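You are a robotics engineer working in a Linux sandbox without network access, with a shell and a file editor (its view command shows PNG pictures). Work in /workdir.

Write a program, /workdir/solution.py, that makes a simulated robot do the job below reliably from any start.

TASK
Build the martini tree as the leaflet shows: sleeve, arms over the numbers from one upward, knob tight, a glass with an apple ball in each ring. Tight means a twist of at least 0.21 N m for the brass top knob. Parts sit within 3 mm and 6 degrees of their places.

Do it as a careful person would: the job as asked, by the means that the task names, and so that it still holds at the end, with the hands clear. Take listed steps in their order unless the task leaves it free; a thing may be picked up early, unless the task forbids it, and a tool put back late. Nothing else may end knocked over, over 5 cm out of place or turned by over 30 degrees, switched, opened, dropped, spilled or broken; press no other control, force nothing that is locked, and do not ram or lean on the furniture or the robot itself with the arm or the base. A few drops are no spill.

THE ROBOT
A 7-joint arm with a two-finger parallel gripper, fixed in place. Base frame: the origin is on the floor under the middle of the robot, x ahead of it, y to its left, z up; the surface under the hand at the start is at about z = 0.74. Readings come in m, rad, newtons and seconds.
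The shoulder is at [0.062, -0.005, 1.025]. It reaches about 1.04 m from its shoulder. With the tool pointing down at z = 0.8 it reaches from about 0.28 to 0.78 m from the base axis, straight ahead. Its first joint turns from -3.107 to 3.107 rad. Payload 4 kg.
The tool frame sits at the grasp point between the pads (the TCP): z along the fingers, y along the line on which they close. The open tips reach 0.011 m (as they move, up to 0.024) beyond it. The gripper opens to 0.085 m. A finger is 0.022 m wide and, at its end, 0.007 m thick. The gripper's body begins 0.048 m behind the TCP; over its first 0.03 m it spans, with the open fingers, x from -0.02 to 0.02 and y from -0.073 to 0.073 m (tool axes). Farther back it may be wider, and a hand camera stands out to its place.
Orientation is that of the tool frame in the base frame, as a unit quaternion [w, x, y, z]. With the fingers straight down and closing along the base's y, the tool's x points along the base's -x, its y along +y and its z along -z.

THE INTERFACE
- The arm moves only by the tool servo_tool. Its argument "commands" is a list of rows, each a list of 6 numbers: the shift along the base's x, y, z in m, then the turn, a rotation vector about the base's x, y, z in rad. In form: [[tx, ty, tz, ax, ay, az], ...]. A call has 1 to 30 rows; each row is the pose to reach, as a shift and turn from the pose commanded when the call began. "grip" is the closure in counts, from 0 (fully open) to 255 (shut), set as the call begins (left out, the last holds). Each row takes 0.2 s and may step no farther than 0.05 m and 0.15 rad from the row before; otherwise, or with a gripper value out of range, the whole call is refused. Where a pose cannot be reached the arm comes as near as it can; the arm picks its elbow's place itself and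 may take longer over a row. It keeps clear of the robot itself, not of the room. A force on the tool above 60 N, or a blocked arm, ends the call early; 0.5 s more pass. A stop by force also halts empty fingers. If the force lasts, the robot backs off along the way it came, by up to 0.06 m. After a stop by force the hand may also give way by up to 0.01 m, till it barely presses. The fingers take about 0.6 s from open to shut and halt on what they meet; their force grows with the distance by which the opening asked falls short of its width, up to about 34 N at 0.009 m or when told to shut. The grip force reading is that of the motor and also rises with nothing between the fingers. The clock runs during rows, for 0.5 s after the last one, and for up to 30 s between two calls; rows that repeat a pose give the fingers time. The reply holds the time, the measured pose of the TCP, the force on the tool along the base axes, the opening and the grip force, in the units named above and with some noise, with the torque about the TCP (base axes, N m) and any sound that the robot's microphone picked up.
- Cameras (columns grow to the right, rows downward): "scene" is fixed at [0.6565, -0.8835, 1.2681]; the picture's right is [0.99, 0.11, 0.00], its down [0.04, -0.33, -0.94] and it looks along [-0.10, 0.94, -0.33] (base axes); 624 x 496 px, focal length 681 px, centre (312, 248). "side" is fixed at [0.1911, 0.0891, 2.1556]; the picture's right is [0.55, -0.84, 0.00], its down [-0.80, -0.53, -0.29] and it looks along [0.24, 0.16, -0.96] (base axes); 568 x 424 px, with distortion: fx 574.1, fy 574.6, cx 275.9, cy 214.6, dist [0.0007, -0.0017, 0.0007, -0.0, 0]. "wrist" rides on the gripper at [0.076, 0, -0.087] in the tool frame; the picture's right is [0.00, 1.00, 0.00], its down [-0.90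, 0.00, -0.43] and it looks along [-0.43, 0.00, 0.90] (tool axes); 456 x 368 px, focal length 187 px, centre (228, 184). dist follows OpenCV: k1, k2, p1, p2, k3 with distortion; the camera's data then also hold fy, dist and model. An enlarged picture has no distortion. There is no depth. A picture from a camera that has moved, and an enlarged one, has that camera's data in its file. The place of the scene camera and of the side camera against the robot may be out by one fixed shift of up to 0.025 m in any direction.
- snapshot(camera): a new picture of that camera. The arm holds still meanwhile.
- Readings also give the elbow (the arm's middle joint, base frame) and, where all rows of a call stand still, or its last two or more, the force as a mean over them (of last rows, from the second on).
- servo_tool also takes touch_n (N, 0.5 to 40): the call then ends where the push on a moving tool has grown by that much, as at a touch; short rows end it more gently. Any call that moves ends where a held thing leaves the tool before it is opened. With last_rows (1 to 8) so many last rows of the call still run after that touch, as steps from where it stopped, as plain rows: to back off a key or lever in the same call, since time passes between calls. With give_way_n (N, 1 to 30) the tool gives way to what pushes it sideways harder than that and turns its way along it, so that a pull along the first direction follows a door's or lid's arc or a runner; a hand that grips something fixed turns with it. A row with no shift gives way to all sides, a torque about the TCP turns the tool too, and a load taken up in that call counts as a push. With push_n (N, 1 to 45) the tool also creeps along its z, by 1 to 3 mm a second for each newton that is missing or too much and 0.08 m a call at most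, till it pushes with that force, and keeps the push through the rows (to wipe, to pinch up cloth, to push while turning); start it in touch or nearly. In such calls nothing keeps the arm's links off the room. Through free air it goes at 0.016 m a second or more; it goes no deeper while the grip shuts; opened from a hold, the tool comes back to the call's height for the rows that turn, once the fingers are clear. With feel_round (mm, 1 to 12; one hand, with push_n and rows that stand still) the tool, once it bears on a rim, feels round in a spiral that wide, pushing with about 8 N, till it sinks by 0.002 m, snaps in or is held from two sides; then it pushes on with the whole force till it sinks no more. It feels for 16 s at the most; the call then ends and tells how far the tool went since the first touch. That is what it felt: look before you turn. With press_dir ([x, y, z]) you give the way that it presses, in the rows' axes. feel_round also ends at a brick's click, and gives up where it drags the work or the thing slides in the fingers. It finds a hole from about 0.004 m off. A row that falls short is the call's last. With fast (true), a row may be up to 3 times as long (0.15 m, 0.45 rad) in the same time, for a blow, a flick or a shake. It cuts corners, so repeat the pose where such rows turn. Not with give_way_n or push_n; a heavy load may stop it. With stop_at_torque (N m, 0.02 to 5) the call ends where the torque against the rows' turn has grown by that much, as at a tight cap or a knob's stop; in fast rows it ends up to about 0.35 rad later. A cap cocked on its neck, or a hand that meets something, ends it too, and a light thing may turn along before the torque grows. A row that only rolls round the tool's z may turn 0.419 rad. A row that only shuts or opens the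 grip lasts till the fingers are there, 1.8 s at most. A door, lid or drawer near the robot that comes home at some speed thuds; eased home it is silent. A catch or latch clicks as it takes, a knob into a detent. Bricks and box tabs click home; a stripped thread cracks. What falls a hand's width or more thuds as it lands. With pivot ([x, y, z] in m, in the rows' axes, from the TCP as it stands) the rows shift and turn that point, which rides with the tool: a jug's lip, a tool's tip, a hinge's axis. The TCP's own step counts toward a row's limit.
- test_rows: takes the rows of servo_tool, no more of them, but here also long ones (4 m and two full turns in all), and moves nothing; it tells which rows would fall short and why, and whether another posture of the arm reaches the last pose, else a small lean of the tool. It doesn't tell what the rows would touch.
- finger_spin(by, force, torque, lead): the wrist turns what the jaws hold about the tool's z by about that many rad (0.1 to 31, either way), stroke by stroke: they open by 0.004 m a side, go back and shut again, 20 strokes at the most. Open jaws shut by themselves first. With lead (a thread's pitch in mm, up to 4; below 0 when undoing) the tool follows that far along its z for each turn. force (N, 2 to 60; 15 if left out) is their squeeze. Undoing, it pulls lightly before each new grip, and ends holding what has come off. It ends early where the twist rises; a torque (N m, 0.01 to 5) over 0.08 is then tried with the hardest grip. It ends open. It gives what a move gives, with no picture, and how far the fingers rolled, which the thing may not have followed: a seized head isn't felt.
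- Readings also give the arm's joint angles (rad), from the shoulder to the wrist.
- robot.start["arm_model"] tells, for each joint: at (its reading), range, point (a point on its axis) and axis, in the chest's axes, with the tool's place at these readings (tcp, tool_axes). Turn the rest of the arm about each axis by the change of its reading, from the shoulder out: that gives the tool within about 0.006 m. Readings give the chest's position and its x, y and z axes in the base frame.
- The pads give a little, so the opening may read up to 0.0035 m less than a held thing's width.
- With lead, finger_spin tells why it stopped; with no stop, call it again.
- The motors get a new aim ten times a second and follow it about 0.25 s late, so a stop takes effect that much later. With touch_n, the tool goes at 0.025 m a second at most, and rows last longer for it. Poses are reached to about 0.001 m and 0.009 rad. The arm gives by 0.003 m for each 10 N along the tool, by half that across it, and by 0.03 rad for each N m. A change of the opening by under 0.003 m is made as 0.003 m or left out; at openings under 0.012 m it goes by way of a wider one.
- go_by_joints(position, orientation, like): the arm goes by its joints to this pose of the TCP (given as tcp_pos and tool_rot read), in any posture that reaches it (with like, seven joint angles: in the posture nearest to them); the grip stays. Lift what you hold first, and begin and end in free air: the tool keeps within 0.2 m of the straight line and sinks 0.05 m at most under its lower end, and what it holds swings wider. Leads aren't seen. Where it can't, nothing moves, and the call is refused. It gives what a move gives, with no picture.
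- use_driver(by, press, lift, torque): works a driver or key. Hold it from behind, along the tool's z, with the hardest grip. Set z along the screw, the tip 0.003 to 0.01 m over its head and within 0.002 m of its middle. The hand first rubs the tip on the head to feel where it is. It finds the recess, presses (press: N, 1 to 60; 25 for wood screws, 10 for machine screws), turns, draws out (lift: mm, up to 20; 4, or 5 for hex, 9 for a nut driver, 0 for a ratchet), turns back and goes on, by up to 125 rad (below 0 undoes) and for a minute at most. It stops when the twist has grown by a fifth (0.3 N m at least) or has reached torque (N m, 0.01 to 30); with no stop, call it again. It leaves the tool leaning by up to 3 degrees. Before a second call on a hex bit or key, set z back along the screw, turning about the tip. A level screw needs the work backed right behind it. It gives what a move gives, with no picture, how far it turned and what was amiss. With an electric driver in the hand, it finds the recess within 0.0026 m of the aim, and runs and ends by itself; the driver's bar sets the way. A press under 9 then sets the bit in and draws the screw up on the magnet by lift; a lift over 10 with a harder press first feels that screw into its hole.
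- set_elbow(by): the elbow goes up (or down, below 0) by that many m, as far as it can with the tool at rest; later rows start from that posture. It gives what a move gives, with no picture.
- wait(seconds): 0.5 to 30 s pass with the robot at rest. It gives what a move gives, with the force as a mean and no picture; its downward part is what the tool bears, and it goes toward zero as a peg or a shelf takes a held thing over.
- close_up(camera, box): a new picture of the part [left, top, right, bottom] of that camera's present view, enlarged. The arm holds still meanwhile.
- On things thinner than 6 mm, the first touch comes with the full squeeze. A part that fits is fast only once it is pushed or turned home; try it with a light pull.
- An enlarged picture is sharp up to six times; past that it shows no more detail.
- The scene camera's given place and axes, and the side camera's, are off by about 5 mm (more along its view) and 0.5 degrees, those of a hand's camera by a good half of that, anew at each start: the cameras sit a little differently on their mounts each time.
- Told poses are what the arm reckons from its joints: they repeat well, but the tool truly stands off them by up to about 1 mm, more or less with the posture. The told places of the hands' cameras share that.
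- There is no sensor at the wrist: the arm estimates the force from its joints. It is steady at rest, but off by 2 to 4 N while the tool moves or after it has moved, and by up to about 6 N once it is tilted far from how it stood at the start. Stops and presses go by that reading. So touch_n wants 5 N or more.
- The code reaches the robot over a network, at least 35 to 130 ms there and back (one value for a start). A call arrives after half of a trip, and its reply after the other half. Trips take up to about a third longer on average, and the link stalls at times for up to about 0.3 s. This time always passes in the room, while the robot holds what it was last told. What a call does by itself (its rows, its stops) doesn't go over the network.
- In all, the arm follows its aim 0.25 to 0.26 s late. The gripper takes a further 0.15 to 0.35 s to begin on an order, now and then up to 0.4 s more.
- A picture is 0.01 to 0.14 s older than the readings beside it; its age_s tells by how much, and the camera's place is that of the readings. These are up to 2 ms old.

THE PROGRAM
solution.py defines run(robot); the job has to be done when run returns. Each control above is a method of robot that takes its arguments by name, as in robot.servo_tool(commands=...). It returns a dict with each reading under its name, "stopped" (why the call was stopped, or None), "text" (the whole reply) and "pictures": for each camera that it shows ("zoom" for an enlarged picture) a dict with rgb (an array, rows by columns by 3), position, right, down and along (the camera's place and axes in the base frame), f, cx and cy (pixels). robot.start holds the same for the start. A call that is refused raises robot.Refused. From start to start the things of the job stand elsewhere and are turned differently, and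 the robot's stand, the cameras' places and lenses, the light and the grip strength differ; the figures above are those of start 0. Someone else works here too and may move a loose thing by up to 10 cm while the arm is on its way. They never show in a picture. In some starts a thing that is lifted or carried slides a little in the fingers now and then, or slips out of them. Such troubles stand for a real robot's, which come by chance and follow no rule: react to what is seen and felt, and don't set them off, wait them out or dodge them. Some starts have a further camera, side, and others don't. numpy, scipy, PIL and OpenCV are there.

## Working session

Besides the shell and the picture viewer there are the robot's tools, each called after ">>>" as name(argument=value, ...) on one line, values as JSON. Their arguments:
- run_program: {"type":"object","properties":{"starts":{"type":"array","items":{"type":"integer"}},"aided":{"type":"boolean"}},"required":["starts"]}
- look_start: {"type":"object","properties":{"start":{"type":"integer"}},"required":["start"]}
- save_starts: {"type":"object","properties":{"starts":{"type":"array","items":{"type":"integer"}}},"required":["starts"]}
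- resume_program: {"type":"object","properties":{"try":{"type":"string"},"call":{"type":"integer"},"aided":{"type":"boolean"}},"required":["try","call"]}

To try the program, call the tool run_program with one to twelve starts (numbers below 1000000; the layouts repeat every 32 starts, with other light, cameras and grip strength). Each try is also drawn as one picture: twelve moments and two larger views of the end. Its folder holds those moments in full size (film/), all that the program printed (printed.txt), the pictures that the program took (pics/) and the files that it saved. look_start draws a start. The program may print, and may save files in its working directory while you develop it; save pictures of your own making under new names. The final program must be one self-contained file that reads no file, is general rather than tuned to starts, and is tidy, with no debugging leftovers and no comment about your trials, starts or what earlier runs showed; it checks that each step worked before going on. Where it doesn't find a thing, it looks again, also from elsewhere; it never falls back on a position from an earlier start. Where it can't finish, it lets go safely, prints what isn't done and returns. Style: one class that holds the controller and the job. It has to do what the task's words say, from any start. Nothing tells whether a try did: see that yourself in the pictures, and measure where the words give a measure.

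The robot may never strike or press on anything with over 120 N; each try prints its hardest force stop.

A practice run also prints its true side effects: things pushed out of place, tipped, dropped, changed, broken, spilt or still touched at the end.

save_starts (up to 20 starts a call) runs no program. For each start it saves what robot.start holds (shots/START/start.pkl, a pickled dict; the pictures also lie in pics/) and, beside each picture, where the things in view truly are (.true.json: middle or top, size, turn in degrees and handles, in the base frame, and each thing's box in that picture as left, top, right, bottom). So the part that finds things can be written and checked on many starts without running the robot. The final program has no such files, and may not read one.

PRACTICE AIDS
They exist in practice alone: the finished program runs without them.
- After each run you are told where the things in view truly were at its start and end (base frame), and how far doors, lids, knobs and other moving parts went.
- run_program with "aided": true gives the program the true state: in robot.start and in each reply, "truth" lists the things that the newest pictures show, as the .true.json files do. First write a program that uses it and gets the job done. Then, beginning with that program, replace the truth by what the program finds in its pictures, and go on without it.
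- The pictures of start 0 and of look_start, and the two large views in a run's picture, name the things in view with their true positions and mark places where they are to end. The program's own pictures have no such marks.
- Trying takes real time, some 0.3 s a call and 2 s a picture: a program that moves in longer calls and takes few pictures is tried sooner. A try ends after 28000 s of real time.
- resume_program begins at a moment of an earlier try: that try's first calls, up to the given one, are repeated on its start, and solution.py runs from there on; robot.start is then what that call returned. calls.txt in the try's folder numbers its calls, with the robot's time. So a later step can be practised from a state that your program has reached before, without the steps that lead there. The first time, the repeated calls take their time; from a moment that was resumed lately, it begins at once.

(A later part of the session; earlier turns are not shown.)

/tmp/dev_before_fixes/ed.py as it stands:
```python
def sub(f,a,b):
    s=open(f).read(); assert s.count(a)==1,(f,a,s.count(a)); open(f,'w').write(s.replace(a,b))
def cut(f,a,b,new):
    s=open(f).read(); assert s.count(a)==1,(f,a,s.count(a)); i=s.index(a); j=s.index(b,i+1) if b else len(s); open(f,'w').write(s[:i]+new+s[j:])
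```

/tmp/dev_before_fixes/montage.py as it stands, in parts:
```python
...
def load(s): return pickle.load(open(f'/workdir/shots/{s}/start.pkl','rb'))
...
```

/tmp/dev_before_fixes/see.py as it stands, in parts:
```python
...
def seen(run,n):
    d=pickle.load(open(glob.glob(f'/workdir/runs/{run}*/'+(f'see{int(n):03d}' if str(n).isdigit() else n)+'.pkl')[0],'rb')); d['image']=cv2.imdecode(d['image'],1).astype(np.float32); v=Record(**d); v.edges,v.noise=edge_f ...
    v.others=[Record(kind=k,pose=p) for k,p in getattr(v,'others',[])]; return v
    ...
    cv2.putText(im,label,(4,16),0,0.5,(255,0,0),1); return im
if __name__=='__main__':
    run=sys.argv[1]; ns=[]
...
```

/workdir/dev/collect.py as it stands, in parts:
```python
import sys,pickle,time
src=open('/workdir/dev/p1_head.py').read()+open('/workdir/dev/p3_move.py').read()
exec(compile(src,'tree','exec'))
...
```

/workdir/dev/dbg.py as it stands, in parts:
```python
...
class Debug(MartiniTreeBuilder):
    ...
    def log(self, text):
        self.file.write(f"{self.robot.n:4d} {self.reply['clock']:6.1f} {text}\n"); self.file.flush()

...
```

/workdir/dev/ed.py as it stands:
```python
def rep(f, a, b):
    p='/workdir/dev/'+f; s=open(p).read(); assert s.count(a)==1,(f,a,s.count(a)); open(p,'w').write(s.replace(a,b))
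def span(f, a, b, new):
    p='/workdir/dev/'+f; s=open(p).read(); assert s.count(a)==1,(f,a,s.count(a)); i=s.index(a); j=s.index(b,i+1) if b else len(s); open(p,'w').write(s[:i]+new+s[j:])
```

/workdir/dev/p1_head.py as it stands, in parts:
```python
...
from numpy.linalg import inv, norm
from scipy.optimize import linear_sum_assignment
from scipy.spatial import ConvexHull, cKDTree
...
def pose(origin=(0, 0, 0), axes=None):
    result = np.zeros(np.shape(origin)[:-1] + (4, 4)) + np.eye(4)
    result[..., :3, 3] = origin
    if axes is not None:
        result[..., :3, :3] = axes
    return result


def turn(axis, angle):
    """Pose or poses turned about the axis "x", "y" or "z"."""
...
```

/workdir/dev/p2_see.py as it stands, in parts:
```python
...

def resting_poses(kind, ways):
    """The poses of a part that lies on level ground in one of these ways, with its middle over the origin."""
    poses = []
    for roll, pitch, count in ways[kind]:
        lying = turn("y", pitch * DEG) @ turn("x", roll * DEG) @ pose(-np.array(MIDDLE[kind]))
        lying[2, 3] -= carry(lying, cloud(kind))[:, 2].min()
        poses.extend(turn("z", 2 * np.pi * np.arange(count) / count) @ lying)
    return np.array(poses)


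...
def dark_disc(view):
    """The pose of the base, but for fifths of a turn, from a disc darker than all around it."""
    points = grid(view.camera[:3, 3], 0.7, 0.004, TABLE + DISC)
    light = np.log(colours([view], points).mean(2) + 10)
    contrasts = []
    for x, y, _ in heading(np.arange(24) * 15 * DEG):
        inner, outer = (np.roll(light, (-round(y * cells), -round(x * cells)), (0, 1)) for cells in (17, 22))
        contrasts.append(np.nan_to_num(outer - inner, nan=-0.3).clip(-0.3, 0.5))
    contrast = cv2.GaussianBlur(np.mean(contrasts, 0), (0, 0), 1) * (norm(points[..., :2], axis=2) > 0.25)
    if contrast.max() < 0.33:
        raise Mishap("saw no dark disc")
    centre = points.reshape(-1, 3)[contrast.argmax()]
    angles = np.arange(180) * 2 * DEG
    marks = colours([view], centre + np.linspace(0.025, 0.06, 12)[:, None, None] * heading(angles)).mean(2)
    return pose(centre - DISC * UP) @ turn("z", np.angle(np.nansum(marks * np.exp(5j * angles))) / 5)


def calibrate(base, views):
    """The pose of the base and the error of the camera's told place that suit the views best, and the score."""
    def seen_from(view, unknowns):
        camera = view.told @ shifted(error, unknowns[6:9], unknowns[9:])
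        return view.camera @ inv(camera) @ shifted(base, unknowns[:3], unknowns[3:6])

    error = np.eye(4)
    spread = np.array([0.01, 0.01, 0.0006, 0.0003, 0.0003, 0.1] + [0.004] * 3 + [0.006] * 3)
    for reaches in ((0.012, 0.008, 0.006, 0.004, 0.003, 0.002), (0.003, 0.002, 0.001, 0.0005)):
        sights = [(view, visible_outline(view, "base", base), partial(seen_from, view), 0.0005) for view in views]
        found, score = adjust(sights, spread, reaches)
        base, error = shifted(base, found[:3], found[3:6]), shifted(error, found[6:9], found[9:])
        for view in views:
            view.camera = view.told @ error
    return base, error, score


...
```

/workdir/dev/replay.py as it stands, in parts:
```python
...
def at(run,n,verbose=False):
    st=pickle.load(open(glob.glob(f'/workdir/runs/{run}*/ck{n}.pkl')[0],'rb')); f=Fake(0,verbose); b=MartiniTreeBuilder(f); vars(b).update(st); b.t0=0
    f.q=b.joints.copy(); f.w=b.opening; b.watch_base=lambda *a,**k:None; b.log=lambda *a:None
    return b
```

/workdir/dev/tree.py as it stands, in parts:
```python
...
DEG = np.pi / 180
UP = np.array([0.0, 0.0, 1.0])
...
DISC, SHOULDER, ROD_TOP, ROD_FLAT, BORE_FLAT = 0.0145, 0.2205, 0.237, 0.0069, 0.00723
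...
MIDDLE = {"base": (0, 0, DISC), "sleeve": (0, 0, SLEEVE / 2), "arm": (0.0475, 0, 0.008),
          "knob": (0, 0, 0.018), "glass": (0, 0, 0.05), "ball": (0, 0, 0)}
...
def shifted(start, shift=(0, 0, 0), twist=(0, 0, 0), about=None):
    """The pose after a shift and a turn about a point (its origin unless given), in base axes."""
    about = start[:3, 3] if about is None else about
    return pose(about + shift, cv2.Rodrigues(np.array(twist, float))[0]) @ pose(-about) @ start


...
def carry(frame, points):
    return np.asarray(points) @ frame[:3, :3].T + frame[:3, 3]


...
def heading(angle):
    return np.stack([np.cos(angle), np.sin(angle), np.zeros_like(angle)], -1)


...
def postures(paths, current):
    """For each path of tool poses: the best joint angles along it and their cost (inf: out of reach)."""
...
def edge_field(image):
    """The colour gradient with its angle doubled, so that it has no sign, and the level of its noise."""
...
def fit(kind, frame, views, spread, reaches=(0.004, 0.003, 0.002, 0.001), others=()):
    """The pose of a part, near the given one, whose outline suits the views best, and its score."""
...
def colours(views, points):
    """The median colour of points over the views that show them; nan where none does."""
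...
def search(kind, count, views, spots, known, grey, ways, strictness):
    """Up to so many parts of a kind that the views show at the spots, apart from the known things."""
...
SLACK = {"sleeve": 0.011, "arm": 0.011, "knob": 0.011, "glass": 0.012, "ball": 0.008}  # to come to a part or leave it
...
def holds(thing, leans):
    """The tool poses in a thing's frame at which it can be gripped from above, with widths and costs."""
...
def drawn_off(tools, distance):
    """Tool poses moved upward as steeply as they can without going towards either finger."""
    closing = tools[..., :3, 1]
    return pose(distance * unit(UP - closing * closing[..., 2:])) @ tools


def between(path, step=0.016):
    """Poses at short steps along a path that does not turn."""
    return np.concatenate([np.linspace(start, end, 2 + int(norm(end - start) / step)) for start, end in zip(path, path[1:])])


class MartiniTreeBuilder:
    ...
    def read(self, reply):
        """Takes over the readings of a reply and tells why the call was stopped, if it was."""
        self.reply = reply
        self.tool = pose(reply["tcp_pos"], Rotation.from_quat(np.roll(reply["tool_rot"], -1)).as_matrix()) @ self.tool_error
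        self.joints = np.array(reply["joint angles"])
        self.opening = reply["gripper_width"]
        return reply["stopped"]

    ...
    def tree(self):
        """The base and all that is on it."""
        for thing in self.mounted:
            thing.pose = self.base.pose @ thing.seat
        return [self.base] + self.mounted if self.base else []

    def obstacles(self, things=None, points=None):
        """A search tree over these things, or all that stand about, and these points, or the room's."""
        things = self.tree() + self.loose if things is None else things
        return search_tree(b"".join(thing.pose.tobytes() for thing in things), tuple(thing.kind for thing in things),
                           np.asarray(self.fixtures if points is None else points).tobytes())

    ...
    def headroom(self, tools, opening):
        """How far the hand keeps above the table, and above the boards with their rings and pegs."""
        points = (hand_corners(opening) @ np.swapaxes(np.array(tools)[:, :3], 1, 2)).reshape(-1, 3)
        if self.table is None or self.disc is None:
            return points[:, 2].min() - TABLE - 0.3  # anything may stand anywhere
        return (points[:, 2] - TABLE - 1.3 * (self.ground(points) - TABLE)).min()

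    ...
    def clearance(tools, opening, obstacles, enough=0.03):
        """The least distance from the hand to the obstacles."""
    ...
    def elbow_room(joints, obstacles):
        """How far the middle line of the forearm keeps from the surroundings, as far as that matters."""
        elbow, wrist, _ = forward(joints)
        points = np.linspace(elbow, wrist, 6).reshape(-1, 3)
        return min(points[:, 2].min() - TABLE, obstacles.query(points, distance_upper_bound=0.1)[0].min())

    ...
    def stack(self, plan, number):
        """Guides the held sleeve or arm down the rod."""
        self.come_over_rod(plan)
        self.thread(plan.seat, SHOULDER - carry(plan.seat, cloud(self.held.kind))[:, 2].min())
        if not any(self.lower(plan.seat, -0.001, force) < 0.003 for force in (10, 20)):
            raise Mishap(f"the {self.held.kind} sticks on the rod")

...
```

View /workdir/dev/t.png

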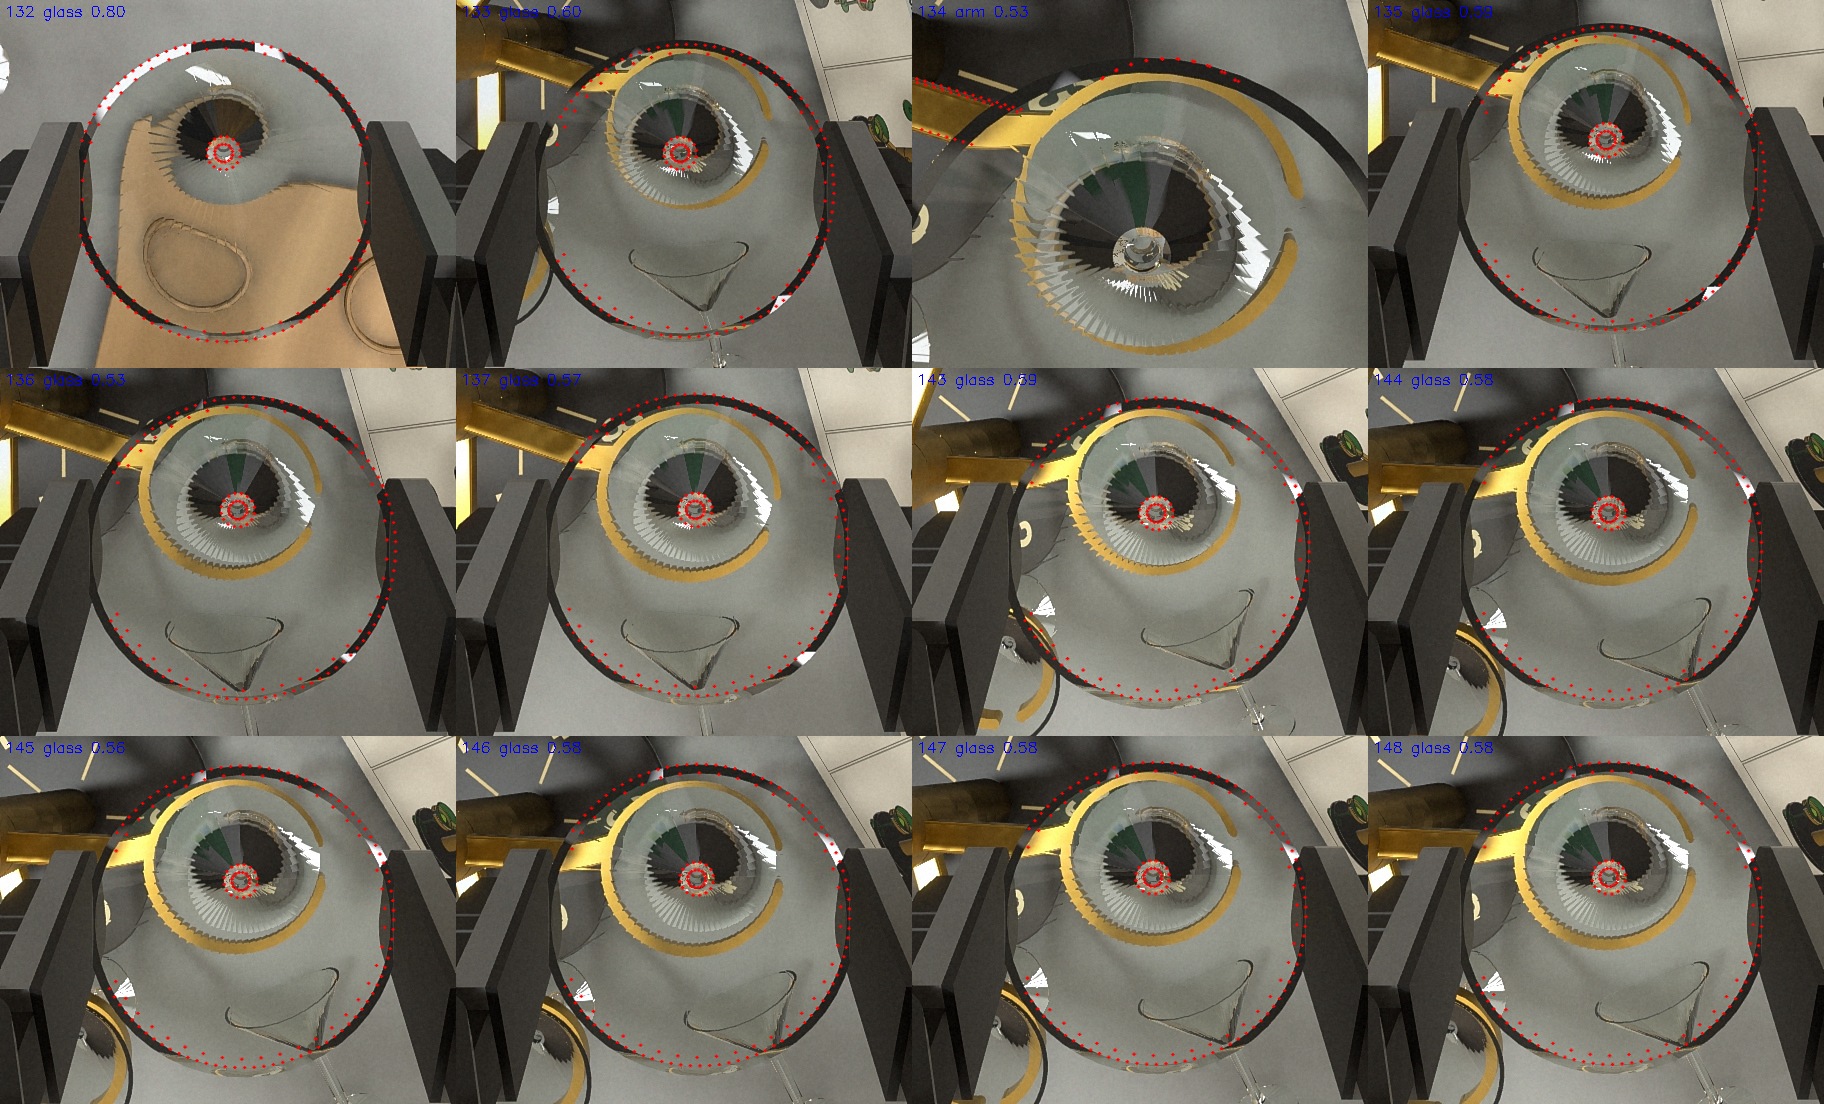

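```bash
cd /workdir; export OMP_NUM_THREADS=1; cat dev/ed.py; cat > dev/t_a.py <<'E'
exec(open('/workdir/dev/see.py').read().split("if __name__")[0])
import re
def marks(base, views):
    angles = np.arange(1440) * 0.25 * DEG
    points = carry(base, np.linspace(0.022, 0.039, 12)[:, None, None] * heading(angles) + DISC * UP)
    ridges = 0
    for view in views:
        light = np.log(colours([view], points).mean(2) + 10)
        ridges += np.nan_to_num(light - np.maximum(np.roll(light, 24, 1), np.roll(light, -24, 1))).clip(0, 0.6).reshape(-1, 288).mean(0)
    smooth=np.convolve(np.tile(ridges,3),np.hanning(17)/8,'same')[288:576]
    k=smooth.argmax(); other=np.roll(smooth,-k)[30:-30].max()
    return ((k*0.25+36)%72-36), smooth[k], other
for run in ['029_start4','029_start2','029_start30','029_start21','029_start8','029_start10']:
    out=[]
    for l in open(f'/workdir/runs/{run}/log.txt'):
        m=re.search(r'SEE (\d+) base',l)
        if m:
            v=seen(run+'/../'+run,m.group(1)) if 0 else None
            d=pickle.load(open(f'/workdir/runs/{run}/see{int(m.group(1)):03d}.pkl','rb')); d['image']=cv2.imdecode(d['image'],1).astype(np.float32); v=Record(**d)
            a,s,o=marks(v.after,[v]); yaw=np.degrees(np.arctan2(v.after[1,0],v.after[0,0]))
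            out.append(f'{m.group(1)}:{yaw:.1f}->{yaw+a:.1f}({s:.2f}/{o:.2f})')
    print(run,' '.join(out))
E
python dev/t_a.py
```

```text
def rep(f, a, b):
    p='/workdir/dev/'+f; s=open(p).read(); assert s.count(a)==1,(f,a,s.count(a)); open(p,'w').write(s.replace(a,b))
def span(f, a, b, new):
    p='/workdir/dev/'+f; s=open(p).read(); assert s.count(a)==1,(f,a,s.count(a)); i=s.index(a); j=s.index(b,i+1) if b else len(s); open(p,'w').write(s[:i]+new+s[j:])
029_start4 11:42.1->58.9(0.00/0.00) 30:41.6->41.6(0.00/0.00) 38:42.3->42.8(0.06/0.04) 46:41.8->9.6(0.02/0.02) 55:41.6->41.9(0.06/0.02) 63:41.5->41.0(0.14/0.04) 96:41.5->50.8(0.01/0.01) 100:45.4->41.4(0.28/0.03) 243:45.7->41.4(0.25/0.02) 277:45.7->41.4(0.27/0.03) 295:45.9->41.6(0.26/0.03) 312:45.9->41.4(0.26/0.02) 329:45.8->41.5(0.25/0.03) 346:45.8->41.5(0.26/0.03) 378:45.7->41.4(0.25/0.03)
029_start2 10:-42.0->-26.0(0.00/0.00) 23:-41.8->-44.0(0.00/0.00) 31:-41.9->-63.9(0.06/0.02) 39:-41.9->-61.4(0.03/0.01) 48:-42.1->-41.3(0.21/0.02) 56:-42.0->-24.0(0.03/0.03) 67:-42.3->-49.8(0.02/0.01) 100:-45.6->-42.1(0.27/0.01) 113:-42.5->-28.3(0.05/0.02) 117:-46.3->-42.0(0.28/0.01) 276:-46.2->-42.2(0.27/0.01) 295:-45.9->-42.2(0.28/0.01) 405:-45.8->-42.1(0.27/0.01) 433:-45.8->-42.1(0.27/0.01)
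029_start30 10:-177.6->-201.6(0.00/0.00) 18:-178.4->-178.4(0.00/0.00) 26:-178.3->-146.3(0.06/0.04) 34:-178.2->-192.4(0.01/0.01) 43:-178.5->-178.8(0.12/0.02) 52:-178.3->-178.5(0.05/0.01) 58:-178.3->-178.3(0.38/0.03) 71:-178.8->-161.8(0.01/0.01) 102:-178.2->-178.2(0.37/0.03) 180:-178.3->-178.3(0.36/0.03) 384:-178.4->-178.4(0.37/0.02)
029_start21 10:94.8->114.5(0.00/0.00) 18:95.1->95.1(0.00/0.00) 26:94.8->63.1(0.00/0.00) 35:94.9->95.4(0.04/0.01) 44:95.0->95.3(0.15/0.08) 52:95.0->95.0(0.24/0.05) 60:94.3->86.3(0.01/0.01) 64:91.8->95.3(0.29/0.01) 119:91.5->95.5(0.29/0.01) 165:91.4->95.4(0.29/0.01) 198:91.4->94.9(0.29/0.02)
029_start8 11:-80.7->-72.2(0.00/0.00) 19:-79.5->-79.5(0.00/0.00) 27:-79.0->-79.3(0.07/0.01) 37:-79.5->-79.5(0.24/0.01) 46:-79.3->-79.1(0.06/0.01) 54:-79.4->-79.4(0.22/0.04) 62:-79.3->-77.1(0.06/0.02) 66:-81.1->-80.1(0.27/0.01) 118:-81.9->-80.4(0.21/0.02) 196:-82.0->-79.8(0.26/0.02)
029_start10 10:-57.4->-22.9(0.00/0.00) 18:-57.4->-57.4(0.00/0.00) 26:-57.5->-42.0(0.03/0.02) 34:-57.5->-39.3(0.01/0.01) 42:-57.5->-58.0(0.22/0.06) 50:-57.4->-57.4(0.24/0.05) 63:-57.6->-47.6(0.04/0.01) 67:-57.3->-57.6(0.27/0.01) 122:-57.5->-57.8(0.27/0.02) 140:-57.5->-57.5(0.27/0.02) 211:-57.6->-57.6(0.27/0.02) 233:-57.8->-57.6(0.27/0.01)
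```

```bash
cd /workdir; export OMP_NUM_THREADS=1; cat > dev/t_b.py <<'E'
exec(open('/workdir/dev/see.py').read().split("if __name__")[0])
import re
def load_see(run,n):
    d=pickle.load(open(f'/workdir/runs/{run}/see{int(n):03d}.pkl','rb')); d['image']=cv2.imdecode(d['image'],1).astype(np.float32); v=Record(**d); v.edges,v.noise=edge_field(v.image); v.planes=None
    v.others=[Record(kind=k,pose=p) for k,p in v.others]; return v
def variants(v,shift=0.002,tilt=0.03,yaw=0.05,reach=0.004):
    shift=np.broadcast_to(shift,3); kind=v.kind; views=[v]
    close=lambda f,r=(0.0007,0.0007): fit(kind,f,views,[*shift,tilt,tilt,yaw],r,v.others)
    t=time.process_time()
    f,_=fit(kind,v.before,views,[*shift,.001,.001,yaw],np.geomspace(reach,.001,4),v.others)
    old=close(f,(0.0012,.001,.001)); t1=time.process_time()-t
    near=close(v.before)
    best=max(near,old,key=lambda x:x[1]); cam=v.camera[:3,:3]
    hops=[close(shifted(best[0],cam@(0.0016*heading(a)))) for a in np.arange(6)*60*DEG]
    return old,near,max(hops,key=lambda x:x[1]),t1
if __name__=='__main__':
  res=[]
  for run in sys.argv[1:]:
    for l in open(f'/workdir/runs/{run}/log.txt'):
        m=re.search(r'SEE (\d+) (\S+) ',l)
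        if m and int(m.group(1))<150 and m.group(2)!='base':
            v=load_see(run,m.group(1)); a,k=v.args
            old,near,hop,t=variants(v,*a,**k)
            if abs(old[1]-v.score)>0.12: continue
            d=lambda x:norm(carry(x[0],MIDDLE[v.kind])-carry(v.before,MIDDLE[v.kind]))*1000
            res.append((m.group(2),old[1],near[1],hop[1]))
            if max(near[1],hop[1])>old[1]+0.05: print(run[4:],m.group(1),m.group(2),' '.join(f'{x[1]:.2f}@{d(x):.1f}' for x in (old,near,hop)),f'{t:.2f}s')
  for k in sorted({r[0] for r in res}):
    a=np.array([r[1:] for r in res if r[0]==k]); print(k,len(a),a.mean(0),(a[:,1]>a[:,0]+.05).sum(),(a[:,2]>a[:,:2].max(1)+.05).sum())
E
timeout 560 python dev/t_b.py 029_start30 > /tmp/b1.txt 2>&1 & timeout 560 python dev/t_b.py 029_start2 029_start10 > /tmp/b2.txt 2>&1; wait; cat /tmp/b1.txt /tmp/b2.txt
```

```text
start30 51 arm(held) 0.75@1.0 0.71@0.8 0.82@2.1 0.07s
start30 55 arm 0.68@1.2 0.74@1.6 0.85@3.0 0.09s
start30 59 arm 0.75@0.4 0.74@0.3 0.83@0.5 0.07s
start30 75 knob(held) 0.38@4.5 0.35@0.9 0.48@4.2 0.05s
start30 76 knob(held) 0.56@1.5 0.56@1.6 0.62@1.7 0.05s
start30 77 knob(held) 0.32@0.7 0.32@0.8 0.39@1.0 0.04s
start30 78 knob(held) 0.25@1.9 0.18@1.1 0.30@3.7 0.05s
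start30 79 knob(held) 0.46@2.3 0.44@2.0 0.52@2.2 0.04s
start30 81 knob(held) 0.41@1.5 0.40@1.4 0.48@1.8 0.05s
start30 83 knob(held) 0.52@4.4 0.12@0.6 0.62@4.1 0.05s
start30 84 knob(held) 0.23@3.4 0.17@0.8 0.48@6.0 0.05s
start30 87 knob(held) 0.20@1.6 0.15@0.7 0.28@2.7 0.05s
start30 88 knob(held) 0.46@6.6 0.31@1.2 0.52@6.4 0.05s
start30 99 knob(held) 0.17@0.2 0.19@0.2 0.24@1.6 0.03s
start30 103 arm 0.76@0.4 0.74@0.4 0.82@0.6 0.06s
start30 105 arm 0.57@0.5 0.60@0.3 0.70@0.9 0.06s
start30 115 arm 0.69@0.9 0.80@0.4 0.79@0.5 0.06s
start30 136 glass(held) 0.53@0.5 0.53@0.5 0.62@0.7 0.05s
arm 26 [0.765 0.764 0.788] 2 4
arm(held) 20 [0.825 0.758 0.836] 0 1
ball 1 [0.649 0.648 0.651] 0 0
glass 12 [0.679 0.646 0.459] 0 0
glass(held) 26 [0.604 0.573 0.551] 0 1
knob 9 [0.444 0.35  0.462] 0 0
knob(held) 31 [0.362 0.283 0.402] 0 10
sleeve 3 [0.823 0.825 0.842] 0 0
sleeve(held) 9 [0.816 0.771 0.833] 0 0
start2 26 arm 0.74@0.3 0.73@0.3 0.81@1.0 0.06s
start2 51 arm 0.69@0.7 0.68@0.5 0.75@1.5 0.06s
start2 68 knob(held) 0.55@0.5 0.55@0.5 0.61@0.6 0.05s
start2 71 knob(held) 0.38@4.0 0.43@1.0 0.61@0.6 0.05s
start2 75 knob(held) 0.55@2.8 0.60@1.8 0.65@2.0 0.05s
start2 81 knob(held) 0.33@2.8 0.01@1.1 0.51@4.7 0.05s
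start2 86 knob(held) 0.07@1.8 0.01@1.1 0.36@2.0 0.04s
start2 93 knob(held) 0.08@0.4 0.10@0.4 0.30@2.3 0.04s
start2 94 knob(held) 0.15@0.8 0.20@3.0 0.20@3.7 0.06s
start2 95 knob(held) 0.20@0.8 0.19@0.9 0.30@1.3 0.04s
start2 103 arm 0.37@1.7 0.35@1.2 0.57@3.5 0.08s
start2 106 knob 0.01@1.4 0.02@1.0 0.14@3.2 0.04s
start2 118 arm 0.74@0.5 0.75@0.4 0.81@0.7 0.07s
start2 119 arm 0.59@0.5 0.59@0.5 0.74@1.9 0.08s
start2 120 arm 0.38@1.5 0.35@1.0 0.59@3.2 0.08s
start10 65 knob(held) 0.64@0.6 0.66@0.6 0.70@0.7 0.05s
start10 123 arm 0.67@0.5 0.64@0.3 0.74@1.8 0.07s
start10 133 ball 0.25@1.8 0.22@1.4 0.38@3.4 0.03s
start10 134 ball -0.17@0.0 -0.17@0.0 -0.12@2.0 0.03s
start10 141 arm 0.63@0.5 0.63@0.4 0.76@1.6 0.07s
start10 142 arm 0.53@0.6 0.54@0.4 0.61@1.4 0.06s
arm 57 [0.761 0.742 0.786] 0 9
arm(held) 43 [0.82  0.675 0.808] 0 0
ball 15 [0.524 0.458 0.54 ] 0 2
glass 40 [0.724 0.71  0.537] 0 0
glass(held) 34 [0.724 0.684 0.523] 0 0
knob 16 [0.568 0.544 0.585] 0 1
knob(held) 42 [0.437 0.367 0.474] 1 6
sleeve 6 [0.84  0.841 0.855] 0 0
sleeve(held) 18 [0.801 0.534 0.803] 0 0
```

```bash
cd /workdir; export OMP_NUM_THREADS=1; cat > /tmp/e1.py <<'E'
exec(open('/workdir/dev/ed.py').read())
rep('p2_see.py','''def resting_poses(kind, ways):''','''def best_fit(kind, frames, views, spread, reach, others):
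    """The best fit from any of these poses.  As a fit can catch on the wrong one of two close edges, it is also
    tried with a short reach only, and from the places next to the best one."""
    def narrow(frame):
        return fit(kind, frame, views, spread, (0.001, 0.0007), others)

    def wide(frame):
        return narrow(fit(kind, frame, views, [*spread[:3], 0.001, 0.001, spread[5]], np.geomspace(reach, 0.001, 4), others)[0])

    def merit(found):
        return found[1] - 12 * min(norm(carry(found[0] - frame, MIDDLE[kind])) for frame in frames)

    best = max([narrow(frames[0]), *map(wide, frames)], key=merit)
    hops = 0.0016 * heading(np.arange(6) * 60 * DEG) @ views[0].camera[:3, :3].T
    return max([best] + [narrow(shifted(best[0], hop)) for hop in hops], key=merit)


def resting_poses(kind, ways):''')
span('p2_see.py','''    centre = points.reshape(-1, 3)[contrast.argmax()]''','''def calibrate(''','''    return turned_to_marks(pose(points.reshape(-1, 3)[contrast.argmax()] - DISC * UP), [view], 0)


def turned_to_marks(base, views, least=0.12):
    """The pose of the base, turned so that its five marks lie on the light lines, if the views show those clearly."""
    angles = np.arange(-144, 1296) * DEG / 4
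    points = carry(base, np.linspace(0.022, 0.039, 12)[:, None, None] * heading(angles) + DISC * UP)
    light = np.log([colours([view], points).mean(2) + 10 for view in views])
    ridges = np.nan_to_num(light - np.maximum(np.roll(light, 24, 2), np.roll(light, -24, 2))).clip(0, 0.6)
    ridges = gaussian_filter1d(ridges.sum(0).reshape(-1, 288).mean(0), 3, mode="wrap")
    return base @ turn("z", angles[ridges.argmax()] * (ridges.max() > least))


''')
rep('p1_head.py','from scipy.optimize import','from scipy.ndimage import gaussian_filter1d\nfrom scipy.optimize import')
E
python /tmp/e1.py; awk '$1>=540 && $1<=640' runs/029_start16/log.txt | grep -v "TEXT\|WATCH\|go_by" | cut -c1-600 | grep "STOCK\|MISH\|CHECK"; grep "STOCK" runs/029_start16/log.txt | head -3 | cut -c1-700;  grep TRUTH runs/029_start16/log.txt | cut -c1-400; awk '$1>=88 && $1<=103' runs/029_start16/log.txt | cut -c1-220; ls runs/029_start16 | grep surv | head -20 | tr '\n' ' '
```

```text
 540  796.6 CHECKPOINT ck540 STEP arm 3 held arm real 779 cpu 183
 557  817.7 CHECKPOINT ck557 STEP arm 4  real 798 cpu 184
 557  817.7 MISHAP found no arm that can be gripped
 559  820.2 CHECKPOINT ck559 STEP arm 4  real 799 cpu 184
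 634  887.9 STOCK 12 g0.79[ 499. -383.  798.]<0 g0.78[ 416. -290.  797.]<0 g0.77[ 501. -293.  798.]<0 g0.74[ 580. -338.  797.]<0 g0.65[ 682. -421.  789.]<0 b0.90[ 310. -251.  749.]<1 b0.87[ 302. -412.  750.]<0 b0.86[ 374. -387.  758.]<0 b0.85[ 431. -347.  757.]<0 b0.82[ 397. -421.  759.]<1 k0.75[413. 101. 765.]<0 a0.77[264. 114. 759.]<90
 634  887.9 CHECKPOINT ck634 STEP arm 4  real 891 cpu 230
 634  887.9 MISHAP found no arm that can be gripped
 635  919.8 CHECKPOINT ck635 STEP arm 4  real 902 cpu 230
  84   88.7 STOCK 17 a0.93[307. 154. 755.]<0 a0.92[395. 212. 755.]<0 a0.92[519. 212. 755.]<0 a0.92[457. 212. 755.]<0 a0.89[651. 226. 752.]<4 s0.91[594.  96. 782.]<0 g0.78[ 499. -382.  798.]<0 g0.77[ 501. -292.  798.]<0 g0.77[ 416. -290.  797.]<0 g0.72[ 579. -338.  797.]<0 g0.67[ 682. -421.  789.]<0 b0.87[ 310. -251.  749.]<1 b0.81[ 301. -412.  748.]<1 b0.80[ 374. -387.  758.]<0 b0.80[ 431. -347.  757.]<0 b0.78[ 397. -421.  759.]<1 k0.84[413. 101. 764.]<3
 179  232.8 STOCK 17 a0.92[457. 212. 755.]<0 a0.92[307. 154. 755.]<0 a0.92[394. 212. 755.]<0 a0.91[519. 212. 755.]<0 a0.88[651. 226. 752.]<4 s0.86[491. 115. 760.]<90 g0.80[ 416. -291.  797.]<0 g0.78[ 501. -293.  797.]<0 g0.76[ 499. -383.  798.]<0 g0.70[ 579. -339.  798.]<1 g0.63[ 682. -421.  791.]<1 b0.86[ 309. -251.  749.]<1 b0.80[ 431. -347.  758.]<1 b0.78[ 397. -422.  758.]<0 b0.74[ 302. -411.  750.]<0 b0.73[ 374. -387.  759.]<1 k0.82[413. 101. 764.]<2
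 330  455.9 STOCK 16 a0.92[394. 212. 754.]<0 a0.92[519. 212. 754.]<0 a0.92[457. 212. 754.]<0 a0.87[651. 226. 751.]<4 g0.79[ 499. -383.  798.]<0 g0.78[ 501. -293.  798.]<0 g0.77[ 416. -291.  797.]<0 g0.69[ 579. -338.  798.]<0 g0.46[ 901. -283.  762.]<82 b0.87[ 309. -251.  749.]<2 b0.86[ 374. -387.  758.]<0 b0.86[ 302. -411.  750.]<0 b0.85[ 397. -421.  758.]<0 b0.83[ 431. -347.  758.]<1 k0.86[412. 101. 764.]<0 a0.81[263. 114. 758.]<90
2078 2944.6 TRUTH [["base", [0.488, -0.044, 0.858], -132.0, 0, [0.74, 0.977]], ["sleeve", [0.488, -0.044, 0.789], -78.0, 0, [0.754, 0.824]], ["arm", [0.257, 0.114, 0.76], 109.0, 90, [0.728, 0.792]], ["glass", [0.577, -0.336, 0.79], -7.0, 0, [0.748, 0.833]], ["ball", [0.308, -0.249, 0.751], 64.0, 0, [0.74, 0.762]], ["arm", [0.535, -0.048, 0.921], -6.0, 1, [0.906, 0.937]], ["glass", [0.499, -0.29, 0
  89  126.7   servo_tool [0. 0. 0. 0. 0. 0.] {'grip': 138} -> p[591.9 109.2 888.6] F[0.5 0.8 0.9] T[ 5. 22.  0.] w39.6/0
  91  128.2 WATCH here 0.99 best 0.99 [0 0] 
  92  128.2 SEE 1 sleeve 0.90  d[-1.4 -0.6  0.9] r[0.2 0.1 1.8] at[592.8  95.6 747.9] tilt 0.2
  93  128.2   servo_tool [ -0.9  -1.  -53.8   2.8  -3.1  -0.3] {'touch_n': 8} -> p[590.9 107.9 834.7] F[1.8 0.3 1.1] T[16. 24. -5.] w39.6/0
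  94  131.6 WATCH here 0.99 best 0.99 [0 0] 
  95  131.6 SEE 2 sleeve 0.92  d[-0.3 -0.1  0.2] r[-0.  -0.   0.1] at[592.5  95.5 748.1] tilt 0.2
  96  131.6   servo_tool [ -0.2   0.  -24.8   1.1   1.2   0.2] {'touch_n': 8} -> p[590.5 107.5 810. ] F[ 1.6 -0.2  0.9] T[17. 44. -6.] w39.6/0
  97  133.8   servo_tool [0. 0. 0. 0. 0. 0.] {'grip': 255} -> p[590.6 107.9 810.3] F[ 2.1 -0.5  0.2] T[  6.  38. -13.] w27.5/45
  98  135.0   servo_tool [-1.  -0.5 80.  -2.8 -3.4 -0.5] {} -> p[589.8 107.4 890.2] F[ 1.   0.2 -3.6] T[-20.  18. -10.] w27.5/45
  99  137.2 SEE 3 sleeve(held) 0.92  d[-0.4 -0.4  0.3] r[ 0.1 -0.3 -0.1] at[591.4  94.6 828.3] tilt 0.4
  99  137.2 SEE 4 sleeve(held) 0.91  d[-0.4 -0.4  0.3] r[  0.2  -0.2 -12.1] at[591.4  94.6 828.3] tilt 0.4
  99  137.2 SEE 5 sleeve(held) 0.90  d[-0.4 -0.3  0.6] r[  0.2  -0.2 -22.6] at[591.3  94.7 828.6] tilt 0.4
  99  137.2 SEE 6 sleeve(held) 0.69  d[-0.4 -0.4  0.2] r[ 0.1 -0.3 -0. ] at[591.4  94.6 828.2] tilt 0.4
  99  137.2 SEE 7 sleeve(held) 0.76  d[-0.4 -0.3  0.3] r[ 0.  -0.3 12.6] at[591.3  94.6 828.3] tilt 0.4
  99  137.2 SEE 8 sleeve(held) 0.92  d[-0.4 -0.4  0.3] r[ 0.  -0.3 11.9] at[591.4  94.6 828.3] tilt 0.4
  99  137.2 CHECKPOINT ck99 STEP sleeve 0 held sleeve real 210 cpu 42
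 100  137.2   go_by_joints [0.76, 0.74, 0.37, 1.19, 0.55, 1.63, -2.05] off 0.02 -> p[ 552.1   75.6 1043.9] F[ 1.9  0.7 -2.1] T[-11.  22. -23.] w27.5/44
 101  139.4 WATCH here 0.99 best 0.99 [0 0] 
 102  139.4   go_by_joints [0.79, 0.62, 0.42, 1.34, 0.5, 1.64, -2.1] off 0.01 -> p[ 495.8   47.4 1059. ] F[ 1.7 -0.1 -1.4] T[-14.  43.  -7.] w0.0/37 STOP the held thing left the tool; the commanded pose is now the measur
 102  139.4      TEXT heard: thud | stopped: the held thing left the tool; the commanded pose is now the measured one
 102  141.2 MISHAP the held thing left the tool; the commanded pose is now the measured one
surv1014_0.pkl surv1014_1.pkl surv1014_2.pkl surv1014_3.pkl surv1014_4.pkl surv1014_5.pkl surv1014_6.pkl surv1090_0.pkl surv1090_1.pkl surv1090_2.pkl surv1090_3.pkl surv1090_4.pkl surv1090_5.pkl surv1090_6.pkl surv1166_0.pkl surv1166_1.pkl surv1166_2.pkl surv1166_3.pkl surv1166_4.pkl surv1166_5.pkl 
```

View /workdir/runs/029_start16/film.png

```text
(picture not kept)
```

```bash
cd /workdir; export OMP_NUM_THREADS=1; cat dev/replay.py; cat > dev/t_r.py <<'E'
exec(open('/workdir/dev/replay.py').read())
b=at('029_start16',634)
thing=[t for t in b.loose if t.kind=='arm'][0]
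print(thing.pose)
tools, widths, costs = holds(thing, np.arange(-168, 181, 12))
print(len(tools))
paths = np.stack([drawn_off(thing.pose @ tools, height) for height in (0.08, 0.04, 0)], 1)
joints, effort = postures(paths, b.joints)
near = b.obstacles([thing], []); far = b.obstacles([o for o in b.tree() + b.loose if o is not thing])
for i in range(len(tools)):
    g=inv(tools[i]); t=between(paths[i]); op=widths[i]+SLACK['arm']
    print(f"lean {np.degrees(np.arctan2(g[0, 2], -g[2, 2])):.0f} z {paths[i][-1][:3,2]} eff {effort[i]:.1f} head {b.headroom(t,widths[i])*1000:.1f} far {b.clearance(t,op,far,0.02)*1000:.1f} near {b.clearance(t,op,near,0.004)*1000:.1f} elbow {b.elbow_room(joints[i],far):.3f}")
E
python dev/t_r.py | head -80; awk '$1>=296 && $1<=312' runs/029_start7/log.txt | cut -c1-200; grep -o "STOCK [0-9]* \|k0[^k]*$" runs/029_start7/log.txt | tr '\n' ' ' | cut -c1-1800
```

```text
# exec: load(run, ck) -> builder on the kinematic stand-in
exec(open('/workdir/dev/see.py').read().split("if __name__")[0]); exec(open('/workdir/dev/fake.py').read())
def at(run,n,verbose=False):
    st=pickle.load(open(glob.glob(f'/workdir/runs/{run}*/ck{n}.pkl')[0],'rb')); f=Fake(0,verbose); b=MartiniTreeBuilder(f); vars(b).update(st); b.t0=0
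    f.q=b.joints.copy(); f.w=b.opening; b.watch_base=lambda *a,**k:None; b.log=lambda *a:None
    return b
[[-0.32 -0.05 -0.94  0.29]
 [ 0.94  0.12 -0.33  0.07]
 [ 0.13 -0.99  0.    0.75]
 [ 0.    0.    0.    1.  ]]
120
lean -156 z [-0.93 -0.11 -0.35] eff 0.5 head -45.5 far 0.0 near 0.0 elbow 0.093
lean -156 z [-0.9  -0.2  -0.39] eff 0.4 head -46.2 far 0.0 near 0.0 elbow 0.139
lean -156 z [-0.86 -0.3  -0.4 ] eff 0.3 head -43.6 far 0.0 near 0.0 elbow 0.143
lean -156 z [-0.83 -0.4  -0.39] eff 0.4 head -46.2 far 0.0 near 0.0 elbow 0.139
lean -156 z [-0.8  -0.49 -0.35] eff 0.5 head -45.5 far 0.0 near 0.0 elbow 0.126
lean -144 z [-0.86  0.01 -0.51] eff 0.2 head -20.6 far 0.0 near 1.1 elbow 0.083
lean -144 z [-0.82 -0.12 -0.56] eff 0.2 head -18.4 far 0.0 near 0.0 elbow 0.196
lean -144 z [-0.77 -0.27 -0.58] eff 0.2 head -14.8 far 0.0 near 0.0 elbow 0.202
lean -144 z [-0.72 -0.41 -0.56] eff 0.2 head -18.4 far 0.0 near 0.0 elbow 0.196
lean -144 z [-0.67 -0.54 -0.51] eff 0.2 head -20.6 far 0.0 near 0.0 elbow 0.177
lean -132 z [-0.76  0.13 -0.64] eff 0.2 head -10.3 far 0.0 near 2.9 elbow 0.054
lean -132 z [-0.7  -0.04 -0.71] eff 0.2 head -6.4 far 0.0 near 0.0 elbow 0.245
lean -132 z [-0.64 -0.22 -0.74] eff 0.2 head -1.2 far 0.0 near 0.0 elbow 0.253
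lean -132 z [-0.57 -0.4  -0.71] eff 0.2 head -6.4 far 0.0 near 0.0 elbow 0.245
lean -132 z [-0.51 -0.57 -0.64] eff 0.2 head -10.3 far 0.0 near 0.0 elbow 0.221
lean -120 z [-0.62  0.24 -0.75] eff 0.2 head -9.7 far 0.0 near 4.0 elbow 0.039
lean -120 z [-0.55  0.05 -0.83] eff 0.2 head -5.7 far 10.3 near 1.6 elbow 0.283
lean -120 z [-0.48 -0.16 -0.86] eff 0.2 head -0.4 far 17.0 near 0.0 elbow 0.293
lean -120 z [-0.4  -0.38 -0.83] eff 0.2 head -5.7 far 20.0 near 0.0 elbow 0.283
lean -120 z [-0.33 -0.57 -0.75] eff 0.2 head -9.7 far 20.0 near 0.0 elbow 0.255
lean -108 z [-0.45  0.35 -0.82] eff 0.5 head -8.5 far 10.1 near 4.0 elbow 0.086
lean -108 z [-0.38  0.13 -0.92] eff 0.7 head -4.4 far 20.0 near 3.2 elbow 0.310
lean -108 z [-0.3  -0.1  -0.95] eff 0.9 head 0.9 far 20.0 near 1.3 elbow 0.321
lean -108 z [-0.22 -0.34 -0.92] eff 0.8 head -4.4 far 20.0 near 0.0 elbow 0.310
lean -108 z [-0.14 -0.55 -0.82] eff 0.6 head -8.5 far 20.0 near 0.0 elbow 0.280
lean -96 z [-0.27  0.43 -0.86] eff 1.0 head -6.9 far 20.0 near 4.0 elbow 0.292
lean -96 z [-0.19  0.21 -0.96] eff inf head -2.6 far 20.0 near 4.0 elbow 0.324
lean -96 z [-0.1  -0.04 -0.99] eff inf head 2.7 far 20.0 near 3.6 elbow 0.335
lean -96 z [-0.02 -0.28 -0.96] eff inf head -2.6 far 20.0 near 1.7 elbow 0.324
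lean -96 z [ 0.06 -0.51 -0.86] eff 1.2 head -6.9 far 20.0 near 0.0 elbow 0.292
lean -84 z [-0.07  0.5  -0.86] eff inf head -6.8 far 20.0 near 3.8 elbow 0.292
lean -84 z [ 0.01  0.28 -0.96] eff inf head -2.5 far 20.0 near 3.8 elbow 0.325
lean -84 z [ 0.09  0.03 -0.99] eff inf head 2.8 far 20.0 near 3.8 elbow 0.336
lean -84 z [ 0.18 -0.21 -0.96] eff inf head -2.5 far 20.0 near 3.9 elbow 0.325
lean -84 z [ 0.26 -0.44 -0.86] eff inf head -6.8 far 20.0 near 1.5 elbow 0.292
lean -72 z [ 0.13  0.55 -0.83] eff inf head -8.4 far 20.0 near 2.6 elbow 0.280
lean -72 z [ 0.21  0.33 -0.92] eff inf head -4.3 far 20.0 near 4.0 elbow 0.312
lean -72 z [ 0.29  0.1  -0.95] eff inf head 1.0 far 20.0 near 3.0 elbow 0.330
lean -72 z [ 0.37 -0.13 -0.92] eff inf head -4.3 far 20.0 near 3.7 elbow 0.313
lean -72 z [ 0.44 -0.35 -0.83] eff inf head -8.4 far 20.0 near 2.8 elbow 0.280
lean -60 z [ 0.33  0.57 -0.75] eff inf head -9.6 far 20.0 near 3.0 elbow 0.257
lean -60 z [ 0.4   0.37 -0.84] eff inf head -5.6 far 20.0 near 2.9 elbow 0.285
lean -60 z [ 0.47  0.16 -0.87] eff inf head -0.4 far 3.6 near 2.0 elbow 0.311
lean -60 z [ 0.54 -0.05 -0.84] eff inf head -5.6 far 20.0 near 2.3 elbow 0.285
lean -60 z [ 0.61 -0.25 -0.75] eff inf head -9.6 far 20.0 near 2.1 elbow 0.017
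lean -48 z [ 0.51  0.57 -0.65] eff inf head -10.3 far 20.0 near 4.0 elbow 0.219
lean -48 z [ 0.57  0.4  -0.72] eff inf head -6.4 far 20.0 near 2.1 elbow 0.212
lean -48 z [ 0.63  0.22 -0.75] eff inf head -1.2 far 0.0 near 0.0 elbow 0.006
lean -48 z [ 0.69  0.04 -0.72] eff inf head -6.4 far 16.5 near 2.2 elbow 0.039
lean -48 z [ 0.75 -0.13 -0.65] eff inf head -10.3 far 20.0 near 2.2 elbow 0.036
lean -36 z [ 0.67  0.54 -0.51] eff inf head -10.4 far 20.0 near 4.0 elbow 0.053
lean -36 z [ 0.71  0.41 -0.57] eff inf head -6.5 far 20.0 near 3.6 elbow 0.004
lean -36 z [ 0.76  0.26 -0.59] eff inf head -1.3 far 0.0 near 0.0 elbow 0.125
lean -36 z [ 0.81  0.12 -0.57] eff inf head -6.5 far 20.0 near 2.7 elbow 0.164
lean -36 z [ 0.86 -0.01 -0.51] eff inf head -10.4 far 20.0 near 3.3 elbow 0.177
lean -24 z [ 0.8   0.49 -0.36] eff inf head -12.1 far 20.0 near 4.0 elbow 0.014
lean -24 z [ 0.83  0.4  -0.4 ] eff inf head -6.1 far 20.0 near 4.0 elbow 0.010
lean -24 z [ 0.86  0.3  -0.41] eff inf head -0.8 far 20.0 near 3.8 elbow 0.142
lean -24 z [ 0.9  0.2 -0.4] eff inf head -6.1 far 20.0 near 3.9 elbow 0.142
lean -24 z [ 0.93  0.11 -0.36] eff inf head -12.1 far 20.0 near 4.0 elbow 0.129
lean 24 z [ 0.86  0.3  -0.41] eff inf head -32.0 far 20.0 near 3.8 elbow 0.142
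lean 24 z [ 0.9  0.2 -0.4] eff inf head -34.5 far 20.0 near 3.9 elbow 0.142
lean 24 z [ 0.93  0.11 -0.36] eff inf head -33.9 far 20.0 near 4.0 elbow 0.129
lean 24 z [ 0.8   0.49 -0.36] eff inf head -33.9 far 20.0 near 4.0 elbow 0.014
lean 24 z [ 0.83  0.4  -0.4 ] eff inf head -34.5 far 20.0 near 4.0 elbow 0.010
lean 36 z [ 0.76  0.26 -0.59] eff inf head -3.1 far 0.0 near 0.0 elbow 0.125
lean 36 z [ 0.81  0.12 -0.57] eff inf head -6.7 far 20.0 near 2.7 elbow 0.164
lean 36 z [ 0.86 -0.01 -0.51] eff inf head -10.4 far 20.0 near 3.3 elbow 0.177
lean 36 z [ 0.67  0.54 -0.51] eff inf head -10.4 far 20.0 near 4.0 elbow 0.053
lean 36 z [ 0.71  0.41 -0.57] eff inf head -6.7 far 20.0 near 3.6 elbow 0.004
lean 48 z [ 0.63  0.22 -0.75] eff inf head -1.2 far 0.0 near 0.0 elbow 0.006
lean 48 z [ 0.69  0.04 -0.72] eff inf head -6.4 far 16.5 near 2.2 elbow 0.039
lean 48 z [ 0.75 -0.13 -0.65] eff inf head -10.3 far 20.0 near 2.2 elbow 0.036
lean 48 z [ 0.51  0.57 -0.65] eff inf head -10.3 far 20.0 near 4.0 elbow 0.219
lean 48 z [ 0.57  0.4  -0.72] eff inf head -6.4 far 20.0 near 2.1 elbow 0.212
 296  426.4 SEE 58 arm 0.90  d[ 0.2 -0.1 -2.7] r[-0.4  0.5 -0.1] at[482.6 255.  933.5] tilt 0.6
 296  426.4 CHECKPOINT ck296 STEP knob 0  real 436 cpu 50
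 296  426.4 PICK knob at [371.4 394.7 763.4] cost 0.4 lean -0 
 297  426.4   go_by_joints [0.23, 0.25, -0.0, 1.3, -0.39, 1.47, 1.25] off 0.01 -> p[ 478.8  216.5 1158.9] F[ 1.   0.4 -0.5] T[  1.  13. -24.] w38.8/0
 298  428.6   go_by_joints [0.91, 0.49, -0.0, 1.41, 0.01, 1.22, 2.29] off 0.02 -> p[370.8 394.3 981.6] F[ 0.5 -0.1  0. ] T[23. 15.  6.] w38.8/0
 299  432.4 WATCH here 0.89 best 0.89 [0 0] 
 300  432.4   go_by_joints [0.91, 0.63, 0.0, 1.6, 0.01, 0.89, 2.28] off 0.01 -> p[371.7 393.8 863.1] F[ 0.3 -0.8 -0.4] T[36. 14. 11.] w38.8/0
 302  435.4   servo_tool [0. 0. 0. 0. 0. 0.] {'grip': 132} -> p[371.8 393.9 863.3] F[ 0.4 -1.1 -0.3] T[41. 16. 11.] w42.2/0
 304  436.7 WATCH here 0.89 best 0.89 [0 0] 
 305  436.7 SEE 59 knob 0.72  d[0.9 1.1 0.7] r[-0.3  0.9  0.1] at[372.3 395.8 746.1] tilt 0.2
 306  436.7   servo_tool [  1.3   1.6 -54.3  -1.3  16.6  -0.8] {'touch_n': 8} -> p[373.1 395.2 809. ] F[ 1.1  0.4 -0.8] T[-10.  14.  11.] w41.5/0
 307  440.1 WATCH here 0.87 best 0.87 [0 0] 
 308  440.1 SEE 60 knob 0.69  d[-0.1 -0.1  0.4] r[-0.3  0.  -0.1] at[372.2 395.7 746.5] tilt 0.3
 309  440.1   servo_tool [ -0.1   0.1 -24.6  -5.5   1.2   0.4] {'touch_n': 8} -> p[372.9 395.  784.2] F[-0.2 -0.2 -0.5] T[ 4.  8. 12.] w41.5/0
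 310  442.2   servo_tool [0. 0. 0. 0. 0. 0.] {'grip': 255} -> p[373.4 395.3 784.6] F[-0.4 -0.1 -0.1] T[  5.  -5. -10.] w29.9/23
 311  443.9   servo_tool [-0.1 -0.4 79.9  2.3  3.4 -0.9] {} -> p[373.1 395.3 865.2] F[ 0.3  0.9 -0.5] T[  3.  14. -14.] w0.0/18 STOP stopped in row 8: the held thing left the tool; the commanded pose 
 311  443.9      TEXT stopped in row 8: the held thing left the tool; the commanded pose is now the measured one
 311  445.8 MISHAP stopped in row 8: the held thing left the tool; the commanded pose is now the measured one
k0 STEP sleeve 0  real 0 cpu 1 STOCK 17  k0.82[372. 395. 765.]<1 STOCK 10  STOCK 11  k0.71[433. 332. 754.]<80 STOCK 11  k0.67[433. 332. 754.]<80 STOCK 10  STOCK 11  k0.60[433. 332. 754.]<80 STOCK 11  k0.69[433. 331. 753.]<81 STOCK 10  STOCK 10  STOCK 10  STOCK 11  k0.61[431. 335. 751.]<21 STOCK 10  STOCK 10  STOCK 10  STOCK 11  k0.47[ 944. -126.  764.]<30 STOCK 10  STOCK 11  k0.65[433. 332. 754.]<80 STOCK 10  STOCK 11  k0.48[ 952. -133.  753.]<23 STOCK 11  k0.61[433. 332. 754.]<80 STOCK 10  STOCK 11  k0.50[429. 336. 758.]<11 STOCK 11  k0.66[433. 332. 755.]<80 STOCK 10  STOCK 10  STOCK 10  STOCK 11  k0.68[432. 336. 749.]<21 STOCK 10  STOCK 11  k0.65[433. 332. 754.]<80 STOCK 10  STOCK 11  k0.49[ 944. -122.  765.]<27 STOCK 10  STOCK 11  k0.67[433. 331. 753.]<81 STOCK 10  STOCK 11  k0.51[ 955. -118.  753.]<15 STOCK 11  k0.67[433. 332. 754.]<80 Exception ignored on flushing sys.stdout:
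BrokenPipeError: [Errno 32] Broken pipe
```

View /workdir/runs/029_start7/film.png

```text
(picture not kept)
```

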